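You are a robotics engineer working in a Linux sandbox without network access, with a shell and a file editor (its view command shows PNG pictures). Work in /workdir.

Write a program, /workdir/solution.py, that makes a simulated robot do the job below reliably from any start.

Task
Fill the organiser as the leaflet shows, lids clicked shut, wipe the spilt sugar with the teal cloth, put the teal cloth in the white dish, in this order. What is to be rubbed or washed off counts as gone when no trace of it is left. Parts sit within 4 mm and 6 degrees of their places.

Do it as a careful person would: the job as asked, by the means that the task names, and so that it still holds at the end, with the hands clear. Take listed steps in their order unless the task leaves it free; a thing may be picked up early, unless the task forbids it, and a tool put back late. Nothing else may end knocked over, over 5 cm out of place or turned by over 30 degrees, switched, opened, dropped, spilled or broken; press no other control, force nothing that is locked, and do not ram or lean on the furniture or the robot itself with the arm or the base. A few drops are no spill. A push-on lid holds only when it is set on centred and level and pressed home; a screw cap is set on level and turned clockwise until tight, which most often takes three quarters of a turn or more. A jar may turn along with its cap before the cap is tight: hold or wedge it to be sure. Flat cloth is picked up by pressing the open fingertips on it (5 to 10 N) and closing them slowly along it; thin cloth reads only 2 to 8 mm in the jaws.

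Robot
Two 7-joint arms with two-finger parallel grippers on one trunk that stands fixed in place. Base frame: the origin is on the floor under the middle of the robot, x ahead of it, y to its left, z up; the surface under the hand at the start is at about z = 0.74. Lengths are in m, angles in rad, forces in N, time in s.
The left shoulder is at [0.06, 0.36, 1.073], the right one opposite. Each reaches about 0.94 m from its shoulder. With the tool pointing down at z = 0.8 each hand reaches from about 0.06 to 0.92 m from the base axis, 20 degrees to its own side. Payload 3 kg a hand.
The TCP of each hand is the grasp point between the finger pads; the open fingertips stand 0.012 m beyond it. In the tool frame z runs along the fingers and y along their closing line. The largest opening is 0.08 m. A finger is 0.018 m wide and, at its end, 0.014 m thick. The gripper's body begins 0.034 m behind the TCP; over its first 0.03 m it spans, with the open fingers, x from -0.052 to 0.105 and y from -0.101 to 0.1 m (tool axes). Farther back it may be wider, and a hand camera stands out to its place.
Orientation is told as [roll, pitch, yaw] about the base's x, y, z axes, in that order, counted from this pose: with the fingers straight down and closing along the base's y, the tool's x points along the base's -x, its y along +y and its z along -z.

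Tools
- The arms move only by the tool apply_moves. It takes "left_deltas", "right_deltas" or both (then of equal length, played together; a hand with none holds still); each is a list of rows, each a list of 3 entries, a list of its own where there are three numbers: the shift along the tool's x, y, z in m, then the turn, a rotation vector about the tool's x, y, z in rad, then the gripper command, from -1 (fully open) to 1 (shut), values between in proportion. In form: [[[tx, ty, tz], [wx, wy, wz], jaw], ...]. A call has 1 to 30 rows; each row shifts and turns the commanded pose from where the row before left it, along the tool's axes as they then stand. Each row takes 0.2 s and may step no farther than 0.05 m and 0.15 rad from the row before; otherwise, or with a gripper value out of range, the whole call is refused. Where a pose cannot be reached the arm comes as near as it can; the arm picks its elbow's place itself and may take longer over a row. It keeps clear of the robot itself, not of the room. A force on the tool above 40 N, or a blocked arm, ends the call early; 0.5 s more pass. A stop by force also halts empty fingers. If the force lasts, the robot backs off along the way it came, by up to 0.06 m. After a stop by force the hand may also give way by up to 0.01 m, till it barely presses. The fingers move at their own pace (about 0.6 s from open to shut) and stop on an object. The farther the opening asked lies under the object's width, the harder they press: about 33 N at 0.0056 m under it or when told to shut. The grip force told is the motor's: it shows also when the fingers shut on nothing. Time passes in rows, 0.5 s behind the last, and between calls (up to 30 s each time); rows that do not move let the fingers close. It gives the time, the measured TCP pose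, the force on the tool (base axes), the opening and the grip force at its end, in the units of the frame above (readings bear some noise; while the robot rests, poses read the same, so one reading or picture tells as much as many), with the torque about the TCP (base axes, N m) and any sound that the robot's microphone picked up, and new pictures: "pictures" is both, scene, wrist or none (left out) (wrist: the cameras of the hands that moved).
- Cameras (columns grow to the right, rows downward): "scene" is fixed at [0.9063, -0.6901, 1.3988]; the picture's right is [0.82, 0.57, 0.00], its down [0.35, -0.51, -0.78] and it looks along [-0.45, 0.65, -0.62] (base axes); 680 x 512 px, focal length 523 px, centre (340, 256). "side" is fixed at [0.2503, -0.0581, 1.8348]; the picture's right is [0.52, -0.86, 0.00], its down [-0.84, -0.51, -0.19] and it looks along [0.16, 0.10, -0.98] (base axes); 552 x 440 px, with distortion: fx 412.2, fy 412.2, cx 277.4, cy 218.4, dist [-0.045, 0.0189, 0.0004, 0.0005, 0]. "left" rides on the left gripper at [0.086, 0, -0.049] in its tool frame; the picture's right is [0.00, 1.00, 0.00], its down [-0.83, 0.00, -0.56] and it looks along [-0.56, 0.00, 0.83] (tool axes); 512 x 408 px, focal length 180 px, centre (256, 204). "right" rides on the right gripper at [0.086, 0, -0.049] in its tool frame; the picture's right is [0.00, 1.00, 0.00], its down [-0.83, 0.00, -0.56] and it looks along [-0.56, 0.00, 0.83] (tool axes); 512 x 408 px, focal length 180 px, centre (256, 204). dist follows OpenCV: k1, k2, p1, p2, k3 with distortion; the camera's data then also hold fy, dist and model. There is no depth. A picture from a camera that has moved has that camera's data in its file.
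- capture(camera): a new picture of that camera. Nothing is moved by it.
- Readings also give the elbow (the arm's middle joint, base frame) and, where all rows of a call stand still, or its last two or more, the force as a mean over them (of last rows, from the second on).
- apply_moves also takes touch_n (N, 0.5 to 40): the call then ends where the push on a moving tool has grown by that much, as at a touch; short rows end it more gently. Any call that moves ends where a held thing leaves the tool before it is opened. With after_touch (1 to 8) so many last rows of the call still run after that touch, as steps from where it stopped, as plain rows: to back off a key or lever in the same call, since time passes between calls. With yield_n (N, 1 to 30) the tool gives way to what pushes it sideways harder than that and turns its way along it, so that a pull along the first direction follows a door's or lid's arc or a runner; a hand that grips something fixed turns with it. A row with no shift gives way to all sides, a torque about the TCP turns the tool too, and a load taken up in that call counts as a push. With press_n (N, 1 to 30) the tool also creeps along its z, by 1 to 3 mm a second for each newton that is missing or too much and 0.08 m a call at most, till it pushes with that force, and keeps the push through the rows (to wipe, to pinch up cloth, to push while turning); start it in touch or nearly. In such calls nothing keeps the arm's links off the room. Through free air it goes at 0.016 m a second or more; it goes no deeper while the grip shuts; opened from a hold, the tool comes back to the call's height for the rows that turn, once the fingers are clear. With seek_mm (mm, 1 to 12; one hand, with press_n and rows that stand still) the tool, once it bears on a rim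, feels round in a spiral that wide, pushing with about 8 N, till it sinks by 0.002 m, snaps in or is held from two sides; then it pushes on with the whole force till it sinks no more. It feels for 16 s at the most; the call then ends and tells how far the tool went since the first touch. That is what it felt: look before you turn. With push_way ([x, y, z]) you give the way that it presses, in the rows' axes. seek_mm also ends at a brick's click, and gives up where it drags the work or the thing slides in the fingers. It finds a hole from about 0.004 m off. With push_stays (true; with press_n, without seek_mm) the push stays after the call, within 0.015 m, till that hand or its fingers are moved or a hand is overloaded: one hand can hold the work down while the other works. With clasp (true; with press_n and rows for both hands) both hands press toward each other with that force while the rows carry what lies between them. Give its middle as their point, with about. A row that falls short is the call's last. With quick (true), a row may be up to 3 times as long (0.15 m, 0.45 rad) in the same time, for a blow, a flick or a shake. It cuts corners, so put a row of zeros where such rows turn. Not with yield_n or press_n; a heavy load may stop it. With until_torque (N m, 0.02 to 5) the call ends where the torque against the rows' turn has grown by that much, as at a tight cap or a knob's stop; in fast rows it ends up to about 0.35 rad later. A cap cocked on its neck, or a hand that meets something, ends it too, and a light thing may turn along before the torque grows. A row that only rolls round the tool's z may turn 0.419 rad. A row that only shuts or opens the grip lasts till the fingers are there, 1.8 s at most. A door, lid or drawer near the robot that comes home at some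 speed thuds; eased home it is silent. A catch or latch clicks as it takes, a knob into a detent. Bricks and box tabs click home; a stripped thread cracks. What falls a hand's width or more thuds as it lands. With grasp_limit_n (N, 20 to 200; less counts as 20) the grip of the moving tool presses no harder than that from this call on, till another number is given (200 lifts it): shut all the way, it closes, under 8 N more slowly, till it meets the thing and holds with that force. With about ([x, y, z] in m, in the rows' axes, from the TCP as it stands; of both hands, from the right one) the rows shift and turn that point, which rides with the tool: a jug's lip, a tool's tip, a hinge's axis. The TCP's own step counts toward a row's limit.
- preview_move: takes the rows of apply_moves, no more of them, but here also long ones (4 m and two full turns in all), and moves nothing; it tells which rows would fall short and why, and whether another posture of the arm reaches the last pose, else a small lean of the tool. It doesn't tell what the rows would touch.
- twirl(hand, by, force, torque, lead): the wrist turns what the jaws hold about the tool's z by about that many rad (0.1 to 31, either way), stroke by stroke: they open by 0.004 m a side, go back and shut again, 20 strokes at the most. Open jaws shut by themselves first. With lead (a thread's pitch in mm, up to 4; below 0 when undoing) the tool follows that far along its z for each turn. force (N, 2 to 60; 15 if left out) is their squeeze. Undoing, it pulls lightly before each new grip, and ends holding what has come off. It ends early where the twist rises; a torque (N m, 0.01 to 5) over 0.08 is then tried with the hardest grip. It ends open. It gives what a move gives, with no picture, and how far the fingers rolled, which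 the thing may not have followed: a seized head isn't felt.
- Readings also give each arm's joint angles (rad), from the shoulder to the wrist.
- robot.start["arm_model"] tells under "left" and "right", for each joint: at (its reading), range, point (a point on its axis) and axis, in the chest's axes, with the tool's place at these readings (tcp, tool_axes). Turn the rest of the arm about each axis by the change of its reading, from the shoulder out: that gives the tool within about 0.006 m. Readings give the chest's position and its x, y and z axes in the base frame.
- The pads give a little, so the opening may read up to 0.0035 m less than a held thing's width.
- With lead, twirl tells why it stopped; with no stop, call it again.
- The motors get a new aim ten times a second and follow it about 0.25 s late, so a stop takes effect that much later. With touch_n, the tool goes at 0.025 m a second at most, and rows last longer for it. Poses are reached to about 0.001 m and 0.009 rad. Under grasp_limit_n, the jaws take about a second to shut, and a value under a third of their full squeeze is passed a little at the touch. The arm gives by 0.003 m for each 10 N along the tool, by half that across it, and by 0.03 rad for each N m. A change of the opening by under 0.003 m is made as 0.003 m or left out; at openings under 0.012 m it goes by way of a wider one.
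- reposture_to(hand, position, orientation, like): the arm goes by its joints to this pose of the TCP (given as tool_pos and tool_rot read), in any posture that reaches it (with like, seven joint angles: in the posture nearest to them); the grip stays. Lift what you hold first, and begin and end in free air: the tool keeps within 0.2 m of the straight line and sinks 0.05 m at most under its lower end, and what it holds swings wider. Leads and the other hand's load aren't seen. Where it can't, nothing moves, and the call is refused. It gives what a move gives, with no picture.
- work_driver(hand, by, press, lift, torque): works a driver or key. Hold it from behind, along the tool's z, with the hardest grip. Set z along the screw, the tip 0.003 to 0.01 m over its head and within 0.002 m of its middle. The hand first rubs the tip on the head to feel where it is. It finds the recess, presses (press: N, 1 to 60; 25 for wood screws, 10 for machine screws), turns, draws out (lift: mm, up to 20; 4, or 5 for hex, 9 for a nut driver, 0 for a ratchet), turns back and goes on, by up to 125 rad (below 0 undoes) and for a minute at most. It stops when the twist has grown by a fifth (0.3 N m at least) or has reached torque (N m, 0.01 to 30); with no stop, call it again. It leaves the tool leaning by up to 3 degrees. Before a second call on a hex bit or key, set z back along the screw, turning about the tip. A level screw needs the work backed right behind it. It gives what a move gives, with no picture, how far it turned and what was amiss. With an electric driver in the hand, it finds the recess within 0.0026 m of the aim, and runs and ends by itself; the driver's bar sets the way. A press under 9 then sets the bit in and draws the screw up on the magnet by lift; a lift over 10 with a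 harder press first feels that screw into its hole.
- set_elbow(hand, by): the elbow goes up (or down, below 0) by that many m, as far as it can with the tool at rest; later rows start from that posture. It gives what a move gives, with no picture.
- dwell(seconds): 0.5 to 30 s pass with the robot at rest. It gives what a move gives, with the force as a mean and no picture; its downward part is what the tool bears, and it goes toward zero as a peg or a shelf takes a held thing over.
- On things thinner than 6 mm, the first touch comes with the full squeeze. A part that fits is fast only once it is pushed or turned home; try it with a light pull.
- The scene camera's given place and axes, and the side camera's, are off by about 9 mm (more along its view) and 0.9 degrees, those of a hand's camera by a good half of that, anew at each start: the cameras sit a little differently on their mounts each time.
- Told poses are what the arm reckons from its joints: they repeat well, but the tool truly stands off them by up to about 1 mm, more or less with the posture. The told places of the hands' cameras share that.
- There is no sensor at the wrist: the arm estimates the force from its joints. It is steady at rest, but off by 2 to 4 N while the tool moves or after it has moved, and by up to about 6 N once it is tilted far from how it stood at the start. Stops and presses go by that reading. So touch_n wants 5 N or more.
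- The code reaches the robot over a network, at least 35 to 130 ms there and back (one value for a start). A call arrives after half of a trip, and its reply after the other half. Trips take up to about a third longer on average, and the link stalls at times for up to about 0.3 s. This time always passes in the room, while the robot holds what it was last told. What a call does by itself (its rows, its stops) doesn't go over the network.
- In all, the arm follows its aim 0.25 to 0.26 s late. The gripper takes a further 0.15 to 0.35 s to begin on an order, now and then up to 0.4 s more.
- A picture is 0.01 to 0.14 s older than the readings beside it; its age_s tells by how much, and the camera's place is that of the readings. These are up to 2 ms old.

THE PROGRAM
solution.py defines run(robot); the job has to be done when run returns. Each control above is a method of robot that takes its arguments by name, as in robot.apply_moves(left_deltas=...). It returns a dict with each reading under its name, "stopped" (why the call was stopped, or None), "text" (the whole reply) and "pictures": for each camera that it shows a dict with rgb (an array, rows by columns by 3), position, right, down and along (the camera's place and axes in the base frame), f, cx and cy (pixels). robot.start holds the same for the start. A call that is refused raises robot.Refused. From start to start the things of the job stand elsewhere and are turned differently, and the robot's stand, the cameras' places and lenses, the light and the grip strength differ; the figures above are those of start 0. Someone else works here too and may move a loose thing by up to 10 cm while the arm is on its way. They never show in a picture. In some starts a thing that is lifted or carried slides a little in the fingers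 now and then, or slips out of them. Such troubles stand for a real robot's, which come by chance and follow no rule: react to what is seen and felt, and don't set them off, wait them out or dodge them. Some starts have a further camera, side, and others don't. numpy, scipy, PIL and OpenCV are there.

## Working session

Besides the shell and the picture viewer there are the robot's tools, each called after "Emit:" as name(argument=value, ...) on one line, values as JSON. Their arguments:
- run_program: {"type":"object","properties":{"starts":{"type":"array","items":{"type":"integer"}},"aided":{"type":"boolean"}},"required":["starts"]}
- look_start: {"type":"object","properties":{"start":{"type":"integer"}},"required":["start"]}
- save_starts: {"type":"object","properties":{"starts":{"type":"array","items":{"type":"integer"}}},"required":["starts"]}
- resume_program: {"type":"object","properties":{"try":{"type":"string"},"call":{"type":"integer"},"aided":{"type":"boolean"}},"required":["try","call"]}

Start 0 reads:
clock: 0.0
left_tool_pos: [0.5475, 0.2367, 0.9856]
left_tool_rot: [0.0, 0.0, 0.0]
left_wrist_force: [0.0, 0.0, 0.0]
left_ft_torque: [0.0, 0.0, 0.0]
left_grip_width: 0.08
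left_grip_force: 0.1
left_joint angles: [0.164, -0.021, 0.084, 2.332, 0.003, 0.831, 0.246]
left_elbow: [0.133, 0.3409, 1.3911]
right_tool_pos: [0.4775, -0.1928, 0.9898]
right_tool_rot: [0.0, 0.0, 0.0]
right_wrist_force: [0.0, 0.0, 0.0]
right_ft_torque: [0.0, 0.0, 0.0]
right_grip_width: 0.08
right_grip_force: 0.0
right_joint angles: [0.284, -0.18, 0.098, 2.501, 0.023, 0.82, 0.363]
right_elbow: [0.0811, -0.3461, 1.3991]
chest position: [-0.0, 0.0001, 1.0729]
chest axes: [[1.0, 0.0, 0.0], [0.0, 1.0, 0.0], [0.0, 0.0, 1.0]]
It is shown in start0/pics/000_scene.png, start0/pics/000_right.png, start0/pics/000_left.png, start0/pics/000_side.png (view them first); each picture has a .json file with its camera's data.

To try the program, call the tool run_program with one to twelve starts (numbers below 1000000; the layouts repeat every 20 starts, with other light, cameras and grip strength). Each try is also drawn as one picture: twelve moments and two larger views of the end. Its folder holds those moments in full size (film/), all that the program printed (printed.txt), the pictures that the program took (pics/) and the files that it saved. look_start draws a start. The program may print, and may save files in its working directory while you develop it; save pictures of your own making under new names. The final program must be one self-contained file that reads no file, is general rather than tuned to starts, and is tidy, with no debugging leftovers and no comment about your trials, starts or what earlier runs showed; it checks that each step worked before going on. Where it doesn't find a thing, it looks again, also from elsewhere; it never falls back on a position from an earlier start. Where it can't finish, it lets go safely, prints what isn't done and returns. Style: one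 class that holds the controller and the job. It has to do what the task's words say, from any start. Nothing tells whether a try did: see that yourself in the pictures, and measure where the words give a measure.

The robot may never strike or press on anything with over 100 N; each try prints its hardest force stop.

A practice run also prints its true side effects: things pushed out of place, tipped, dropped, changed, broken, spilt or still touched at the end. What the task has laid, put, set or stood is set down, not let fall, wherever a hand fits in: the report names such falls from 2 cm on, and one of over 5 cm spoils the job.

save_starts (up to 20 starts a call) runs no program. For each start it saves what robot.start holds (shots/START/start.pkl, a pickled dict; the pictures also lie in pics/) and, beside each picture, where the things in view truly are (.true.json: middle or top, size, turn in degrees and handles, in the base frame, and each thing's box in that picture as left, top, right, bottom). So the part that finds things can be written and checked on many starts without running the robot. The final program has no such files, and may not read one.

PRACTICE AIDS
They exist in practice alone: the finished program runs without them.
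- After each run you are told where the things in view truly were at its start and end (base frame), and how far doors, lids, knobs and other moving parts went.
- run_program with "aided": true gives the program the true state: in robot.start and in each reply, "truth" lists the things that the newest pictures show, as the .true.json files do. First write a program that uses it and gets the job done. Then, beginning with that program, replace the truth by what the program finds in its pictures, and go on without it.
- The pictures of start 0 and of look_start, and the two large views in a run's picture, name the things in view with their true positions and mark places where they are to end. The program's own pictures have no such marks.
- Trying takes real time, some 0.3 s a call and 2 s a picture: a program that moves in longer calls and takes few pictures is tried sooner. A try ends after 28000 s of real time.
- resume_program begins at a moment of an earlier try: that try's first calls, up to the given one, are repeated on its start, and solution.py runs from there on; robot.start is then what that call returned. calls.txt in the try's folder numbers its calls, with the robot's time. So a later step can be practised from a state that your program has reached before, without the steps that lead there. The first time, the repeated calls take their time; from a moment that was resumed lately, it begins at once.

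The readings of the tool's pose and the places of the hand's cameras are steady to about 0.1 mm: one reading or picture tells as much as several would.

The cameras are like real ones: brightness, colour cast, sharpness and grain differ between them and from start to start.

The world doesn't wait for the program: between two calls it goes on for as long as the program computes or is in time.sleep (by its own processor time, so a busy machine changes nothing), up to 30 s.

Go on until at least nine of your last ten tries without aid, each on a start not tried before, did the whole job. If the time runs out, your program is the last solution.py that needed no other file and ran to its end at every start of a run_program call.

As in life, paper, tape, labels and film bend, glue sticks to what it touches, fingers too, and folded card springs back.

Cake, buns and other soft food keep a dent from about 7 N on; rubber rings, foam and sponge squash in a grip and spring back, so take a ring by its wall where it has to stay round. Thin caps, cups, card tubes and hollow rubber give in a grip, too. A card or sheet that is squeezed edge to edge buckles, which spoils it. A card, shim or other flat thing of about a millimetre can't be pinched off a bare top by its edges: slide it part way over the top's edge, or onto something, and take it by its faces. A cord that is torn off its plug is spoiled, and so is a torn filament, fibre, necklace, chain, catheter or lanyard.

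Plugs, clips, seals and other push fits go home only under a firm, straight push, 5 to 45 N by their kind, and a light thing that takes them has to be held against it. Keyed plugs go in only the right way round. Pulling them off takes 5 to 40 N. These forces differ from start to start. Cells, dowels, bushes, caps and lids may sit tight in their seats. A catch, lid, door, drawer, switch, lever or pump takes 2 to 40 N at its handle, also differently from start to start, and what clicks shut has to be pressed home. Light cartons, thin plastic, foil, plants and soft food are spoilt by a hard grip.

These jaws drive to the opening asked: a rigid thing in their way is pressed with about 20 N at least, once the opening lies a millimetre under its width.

```bash
cd /workdir; ls -laR . | head -50; for f in start0/pics/*.json; do echo $f; cat $f; echo; done; nproc; free -g; python3 -c "import cv2, scipy, numpy; print(cv2.__version__, scipy.__version__, numpy.__version__)"; python3 --version
```

```text
.:
total 16
drwxr-xr-x  4 agent agent 4096 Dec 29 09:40 .
drwxr-xr-x 22 root  root  4096 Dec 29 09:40 ..
drwxr-xr-x  2 agent agent 4096 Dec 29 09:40 pics
drwxr-xr-x  3 agent agent 4096 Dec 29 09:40 start0

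./pics:
total 8
drwxr-xr-x 2 agent agent 4096 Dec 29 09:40 .
drwxr-xr-x 4 agent agent 4096 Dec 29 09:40 ..

./start0:
total 12
drwxr-xr-x 3 agent agent 4096 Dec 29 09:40 .
drwxr-xr-x 4 agent agent 4096 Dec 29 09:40 ..
drwxr-xr-x 2 agent agent 4096 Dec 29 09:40 pics

./start0/pics:
total 1548
drwxr-xr-x 2 agent agent   4096 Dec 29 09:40 .
drwxr-xr-x 3 agent agent   4096 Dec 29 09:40 ..
-rw-r--r-- 1 agent agent    195 Jan  1  1970 000_left.json
-rw-r--r-- 1 agent agent 322638 Jan  1  1970 000_left.png
-rw-r--r-- 1 agent agent    195 Jan  1  1970 000_right.json
-rw-r--r-- 1 agent agent 296009 Jan  1  1970 000_right.png
-rw-r--r-- 1 agent agent    198 Jan  1  1970 000_scene.json
-rw-r--r-- 1 agent agent 507672 Jan  1  1970 000_scene.png
-rw-r--r-- 1 agent agent    275 Jan  1  1970 000_side.json
-rw-r--r-- 1 agent agent 429659 Jan  1  1970 000_side.png
start0/pics/000_left.json
{"position": [0.4618, 0.2376, 1.0347], "right": [0.0003, 1.0, -0.001], "down": [0.8271, 0.0003, 0.5621], "along": [0.5621, -0.0009, -0.8271], "f": 180.3, "cx": 256.0, "cy": 204.0, "age_s": 0.039}
start0/pics/000_right.json
{"position": [0.392, -0.1929, 1.0392], "right": [-0.0002, 1.0, -0.0011], "down": [0.8272, 0.0007, 0.562], "along": [0.562, -0.0008, -0.8272], "f": 180.3, "cx": 256.0, "cy": 204.0, "age_s": 0.051}
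start0/pics/000_scene.json
{"position": [0.9063, -0.6901, 1.3988], "right": [0.8221, 0.5694, 0.0], "down": [0.3529, -0.5095, -0.7848], "along": [-0.4469, 0.6451, -0.6198], "f": 522.6, "cx": 340.0, "cy": 256.0, "age_s": 0.086}
start0/pics/000_side.json
{"position": [0.2503, -0.0581, 1.8348], "right": [0.516, -0.8566, 0.0], "down": [-0.8416, -0.5069, -0.1865], "along": [0.1597, 0.0962, -0.9825], "f": 412.2, "cx": 277.4, "cy": 218.4, "fy": 412.2, "dist": [-0.045, 0.0189, 0.0004, 0.0005, 0], "model": "radial", "age_s": 0.092}
2
               total        used        free      shared  buff/cache   available
Mem:               3           0           3           0           0           3
Swap:              0           0           0
4.12.0 1.16.1 2.3.5
Python 3.13.15
```

View /workdir/start0/pics/000_scene.png

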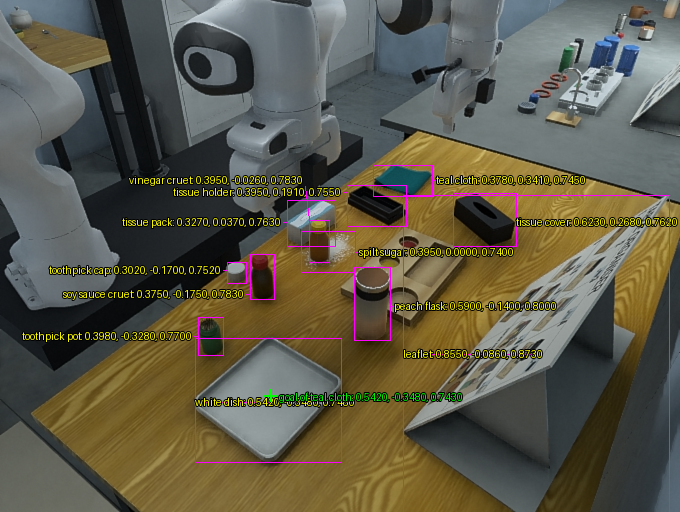

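View /workdir/start0/pics/000_right.png

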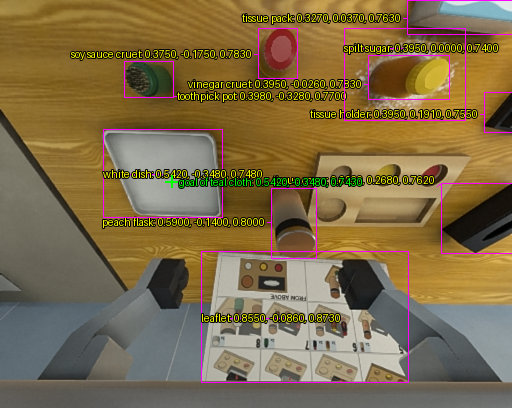

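View /workdir/start0/pics/000_left.png

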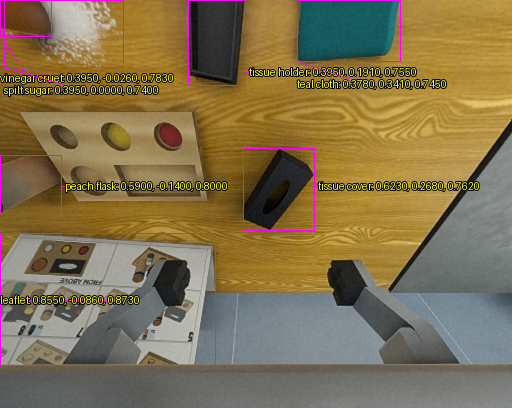

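View /workdir/start0/pics/000_side.png

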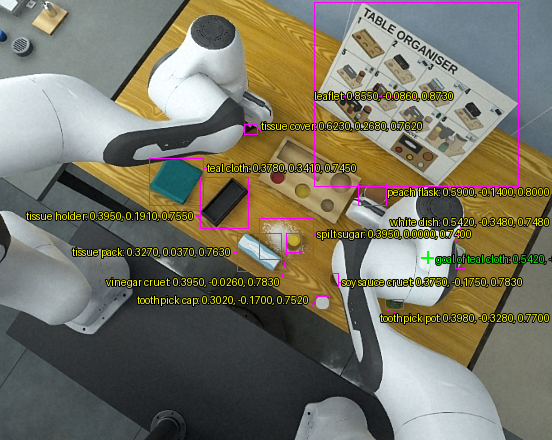

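Emit:
save_starts(starts=[0,1,2,3,4,5,6,7,8,9,10,11,12,13,14,15,16,17,18,19])

```text
shots/0: start.pkl, pics/000_scene.true.json, pics/000_right.true.json, pics/000_left.true.json, pics/000_side.true.json
shots/1: start.pkl, pics/000_scene.true.json, pics/000_right.true.json, pics/000_left.true.json, pics/000_side.true.json
shots/2: start.pkl, pics/000_scene.true.json, pics/000_right.true.json, pics/000_left.true.json, pics/000_side.true.json
shots/3: start.pkl, pics/000_scene.true.json, pics/000_right.true.json, pics/000_left.true.json, pics/000_side.true.json
shots/4: start.pkl, pics/000_scene.true.json, pics/000_right.true.json, pics/000_left.true.json, pics/000_side.true.json
shots/5: start.pkl, pics/000_scene.true.json, pics/000_right.true.json, pics/000_left.true.json, pics/000_side.true.json
shots/6: start.pkl, pics/000_scene.true.json, pics/000_right.true.json, pics/000_left.true.json, pics/000_side.true.json
shots/7: start.pkl, pics/000_scene.true.json, pics/000_right.true.json, pics/000_left.true.json, pics/000_side.true.json
shots/8: start.pkl, pics/000_scene.true.json, pics/000_right.true.json, pics/000_left.true.json, pics/000_side.true.json
shots/9: start.pkl, pics/000_scene.true.json, pics/000_right.true.json, pics/000_left.true.json, pics/000_side.true.json
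shots/10: start.pkl, pics/000_scene.true.json, pics/000_right.true.json, pics/000_left.true.json, pics/000_side.true.json
shots/11: start.pkl, pics/000_scene.true.json, pics/000_right.true.json, pics/000_left.true.json, pics/000_side.true.json
shots/12: start.pkl, pics/000_scene.true.json, pics/000_right.true.json, pics/000_left.true.json, pics/000_side.true.json
shots/13: start.pkl, pics/000_scene.true.json, pics/000_right.true.json, pics/000_left.true.json, pics/000_side.true.json
shots/14: start.pkl, pics/000_scene.true.json, pics/000_right.true.json, pics/000_left.true.json, pics/000_side.true.json
shots/15: start.pkl, pics/000_scene.true.json, pics/000_right.true.json, pics/000_left.true.json, pics/000_side.true.json
shots/16: start.pkl, pics/000_scene.true.json, pics/000_right.true.json, pics/000_left.true.json, pics/000_side.true.json
shots/17: start.pkl, pics/000_scene.true.json, pics/000_right.true.json, pics/000_left.true.json, pics/000_side.true.json
shots/18: start.pkl, pics/000_scene.true.json, pics/000_right.true.json, pics/000_left.true.json, pics/000_side.true.json
shots/19: start.pkl, pics/000_scene.true.json, pics/000_right.true.json, pics/000_left.true.json, pics/000_side.true.json
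```

```bash
cd /workdir; ls shots/0 shots/0/pics; cat shots/0/pics/000_scene.true.json; echo; python3 -c "
import pickle
d=pickle.load(open('shots/0/start.pkl','rb'))
for k,v in d.items():
    if k=='pictures':
        for c,p in v.items(): print(c,{a:(b.shape if hasattr(b,'shape') and b.ndim>1 else b) for a,b in p.items()})
    else: print(k,':',v)
"
```

```text
shots/0:
pics
start.pkl

shots/0/pics:
000_left.json
000_left.png
000_left.true.json
000_right.json
000_right.png
000_right.true.json
000_scene.json
000_scene.png
000_scene.true.json
000_side.json
000_side.png
000_side.true.json
{"time_s": 0.0, "things": [{"name": "tissue holder", "centre": [0.395, 0.191, 0.755], "size": [0.131, 0.059, 0.03], "yaw": 170.0, "tilt": 0, "foot_top_z": [0.74, 0.77], "box": [347, 185, 406, 226]}, {"name": "tissue pack", "centre": [0.327, 0.037, 0.763], "size": [0.113, 0.041, 0.046], "yaw": 86.0, "tilt": 0, "foot_top_z": [0.74, 0.786], "box": [287, 200, 335, 246]}, {"name": "peach flask", "centre": [0.59, -0.14, 0.8], "size": [0.056, 0.056, 0.12], "yaw": -136.0, "tilt": 0, "foot_top_z": [0.74, 0.86], "box": [354, 267, 390, 340]}, {"name": "soy sauce cruet", "centre": [0.375, -0.175, 0.783], "size": [0.04, 0.04, 0.086], "yaw": -163.0, "tilt": 0, "foot_top_z": [0.74, 0.826], "box": [250, 254, 274, 299]}, {"name": "vinegar cruet", "centre": [0.395, -0.026, 0.783], "size": [0.04, 0.04, 0.086], "yaw": -53.0, "tilt": 0, "foot_top_z": [0.74, 0.826], "box": [309, 220, 329, 262]}, {"name": "toothpick pot", "centre": [0.398, -0.328, 0.77], "size": [0.034, 0.034, 0.061], "yaw": -118.0, "tilt": 0, "foot_top_z": [0.74, 0.801], "box": [198, 317, 223, 355]}, {"name": "tissue cover", "centre": [0.623, 0.268, 0.762], "size": [0.131, 0.059, 0.044], "yaw": 151.0, "tilt": 0, "foot_top_z": [0.74, 0.784],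 "box": [453, 193, 516, 246]}, {"name": "toothpick cap", "centre": [0.302, -0.17, 0.752], "size": [0.035, 0.035, 0.024], "yaw": -11.0, "tilt": 0, "foot_top_z": [0.74, 0.764], "box": [227, 262, 246, 283]}, {"name": "teal cloth", "centre": [0.378, 0.341, 0.745], "corners": [[0.324, 0.393, 0.741], [0.33, 0.283, 0.741], [0.438, 0.288, 0.743], [0.433, 0.397, 0.748]], "top_z": 0.759, "own_corners": [[0.324, 0.393, 0.741], [0.322, 0.387, 0.744], [0.321, 0.385, 0.746], [0.329, 0.391, 0.749]], "lies_open": 0.28, "box": [373, 165, 432, 196]}, {"name": "spilt sugar", "centre": [0.395, 0.0, 0.74], "size": [0.14, 0.09, 0.001], "yaw": 90.0, "tilt": 0, "foot_top_z": [0.74, 0.741], "box": [301, 231, 355, 272]}, {"name": "white dish", "top": [0.542, -0.348, 0.743], "size": [0.158, 0.148], "yaw": 88.0}, {"name": "white dish", "centre": [0.542, -0.348, 0.748], "size": [0.17, 0.16, 0.016], "yaw": -92.0, "tilt": 0, "foot_top_z": [0.74, 0.756], "box": [195, 338, 341, 462]}, {"name": "leaflet", "centre": [0.855, -0.086, 0.873], "size": [0.42, 0.193, 0.265], "yaw": -95.0, "tilt": 0, "foot_top_z": [0.74, 1.005], "box": [403, 195, 669, 512]}]}
stopped : None
text : clock: 0.0
left_tool_pos: [0.5475, 0.2367, 0.9856]
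left_tool_rot: [0.0, 0.0, 0.0]
left_wrist_force: [0.0, 0.0, 0.0]
left_ft_torque: [0.0, 0.0, 0.0]
left_grip_width: 0.08
left_grip_force: 0.1
left_joint angles: [0.164, -0.021, 0.084, 2.332, 0.003, 0.831, 0.246]
left_elbow: [0.133, 0.3409, 1.3911]
right_tool_pos: [0.4775, -0.1928, 0.9898]
right_tool_rot: [0.0, 0.0, 0.0]
right_wrist_force: [0.0, 0.0, 0.0]
right_ft_torque: [0.0, 0.0, 0.0]
right_grip_width: 0.08
right_grip_force: 0.0
right_joint angles: [0.284, -0.18, 0.098, 2.501, 0.023, 0.82, 0.363]
right_elbow: [0.0811, -0.3461, 1.3991]
chest position: [-0.0, 0.0001, 1.0729]
chest axes: [[1.0, 0.0, 0.0], [0.0, 1.0, 0.0], [0.0, 0.0, 1.0]]
clock : 0.0
left_tool_pos : [0.5475, 0.2367, 0.9856]
left_tool_rot : [0.0, 0.0, 0.0]
left_wrist_force : [0.0, 0.0, 0.0]
left_ft_torque : [0.0, 0.0, 0.0]
left_grip_width : 0.08
left_grip_force : 0.1
left_joint angles : [0.164, -0.021, 0.084, 2.332, 0.003, 0.831, 0.246]
left_elbow : [0.133, 0.3409, 1.3911]
right_tool_pos : [0.4775, -0.1928, 0.9898]
right_tool_rot : [0.0, 0.0, 0.0]
right_wrist_force : [0.0, 0.0, 0.0]
right_ft_torque : [0.0, 0.0, 0.0]
right_grip_width : 0.08
right_grip_force : 0.0
right_joint angles : [0.284, -0.18, 0.098, 2.501, 0.023, 0.82, 0.363]
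right_elbow : [0.0811, -0.3461, 1.3991]
chest position : [-0.0, 0.0001, 1.0729]
chest axes : [[1.0, 0.0, 0.0], [0.0, 1.0, 0.0], [0.0, 0.0, 1.0]]
scene {'position': array([ 0.9063, -0.6901,  1.3988]), 'right': array([0.8221, 0.5694, 0.    ]), 'down': array([ 0.3529, -0.5095, -0.7848]), 'along': array([-0.4469,  0.6451, -0.6198]), 'f': 522.6, 'cx': 340.0, 'cy': 256.0, 'age_s': 0.086, 'rgb': (512, 680, 3)}
right {'position': array([ 0.392 , -0.1929,  1.0392]), 'right': array([-2.0e-04,  1.0e+00, -1.1e-03]), 'down': array([8.272e-01, 7.000e-04, 5.620e-01]), 'along': array([ 5.620e-01, -8.000e-04, -8.272e-01]), 'f': 180.3, 'cx': 256.0, 'cy': 204.0, 'age_s': 0.051, 'rgb': (408, 512, 3)}
left {'position': array([0.4618, 0.2376, 1.0347]), 'right': array([ 3.e-04,  1.e+00, -1.e-03]), 'down': array([8.271e-01, 3.000e-04, 5.621e-01]), 'along': array([ 0.5621, -0.0009, -0.8271]), 'f': 180.3, 'cx': 256.0, 'cy': 204.0, 'age_s': 0.039, 'rgb': (408, 512, 3)}
side {'position': array([ 0.2503, -0.0581,  1.8348]), 'right': array([ 0.516 , -0.8566,  0.    ]), 'down': array([-0.8416, -0.5069, -0.1865]), 'along': array([ 0.1597,  0.0962, -0.9825]), 'f': 412.2, 'cx': 277.4, 'cy': 218.4, 'fy': 412.2, 'dist': array([-0.045 ,  0.0189,  0.0004,  0.0005,  0.    ]), 'model': 'radial', 'age_s': 0.092, 'rgb': (440, 552, 3)}
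arm_model : {'left': {'at': [0.16406, -0.02112, 0.08325, 2.33193, 0.00314, 0.83095, 0.24522], 'range': [[-2.86234, 2.86234], [-1.72788, 1.72788], [-2.86234, 2.86234], [0.10472, 3.03687], [-2.86234, 2.86234], [-0.57596, 3.12414], [-3.64774, 2.07694]], 'point': [[0.06, 0.36, 0.0], [0.06, 0.36, 0.0], [0.0534, 0.3611, 0.3159], [0.1334, 0.3409, 0.3177], [0.4623, 0.2582, 0.1196], [0.4623, 0.2582, 0.1196], [0.5476, 0.2368, 0.0126]], 'axis': [[0.0, 0.0, -1.0], [0.1634, 0.9866, 0.0], [0.0208, -0.0034, -0.9998], [0.2448, 0.9696, 0.0017], [-0.7162, 0.1796, 0.6744], [0.2427, 0.9701, -0.0006], [0.0005, 0.0005, 1.0]], 'slides': [False, False, False, False, False, False, False], 'tcp': [0.5476, 0.2368, -0.0874], 'tool_axes': [[-1.0, -0.0002, 0.0005], [-0.0002, 1.0, -0.0005], [-0.0005, -0.0005, -1.0]]}, 'right': {'at': [0.28414, -0.17994, 0.09704, 2.50106, 0.02356, 0.82065, 0.36338], 'range': [[-2.86234, 2.86234], [-1.72788, 1.72788], [-2.86234, 2.86234], [0.10472, 3.03687], [-2.86234, 2.86234], [-0.57596, 3.12414], [-3.64774, 2.07694]], 'point': [[0.06, -0.36, 0.0], [0.06, -0.36, 0.0], [0.0057, -0.3758, 0.3109], [0.081, -0.3455, 0.3256], [0.3953, -0.2239, 0.1239], [0.3953, -0.2239, 0.1239], [0.4775, -0.1927, 0.0168]], 'axis': [[0.0, 0.0, 1.0], [-0.2803, 0.9599, 0.0], [-0.1718, -0.0502, 0.9839], [-0.3705, 0.9287, -0.0173], [0.6833, 0.2599, -0.6824], [-0.3556, 0.9346, -0.0002], [-0.0007, -0.0004, -1.0]], 'slides': [False, False, False, False, False, False, False], 'tcp': [0.4774, -0.1927, -0.0832], 'tool_axes': [[-1.0, -0.0003, 0.0007], [-0.0003, 1.0, -0.0005], [-0.0007, -0.0004, -1.0]]}}
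```

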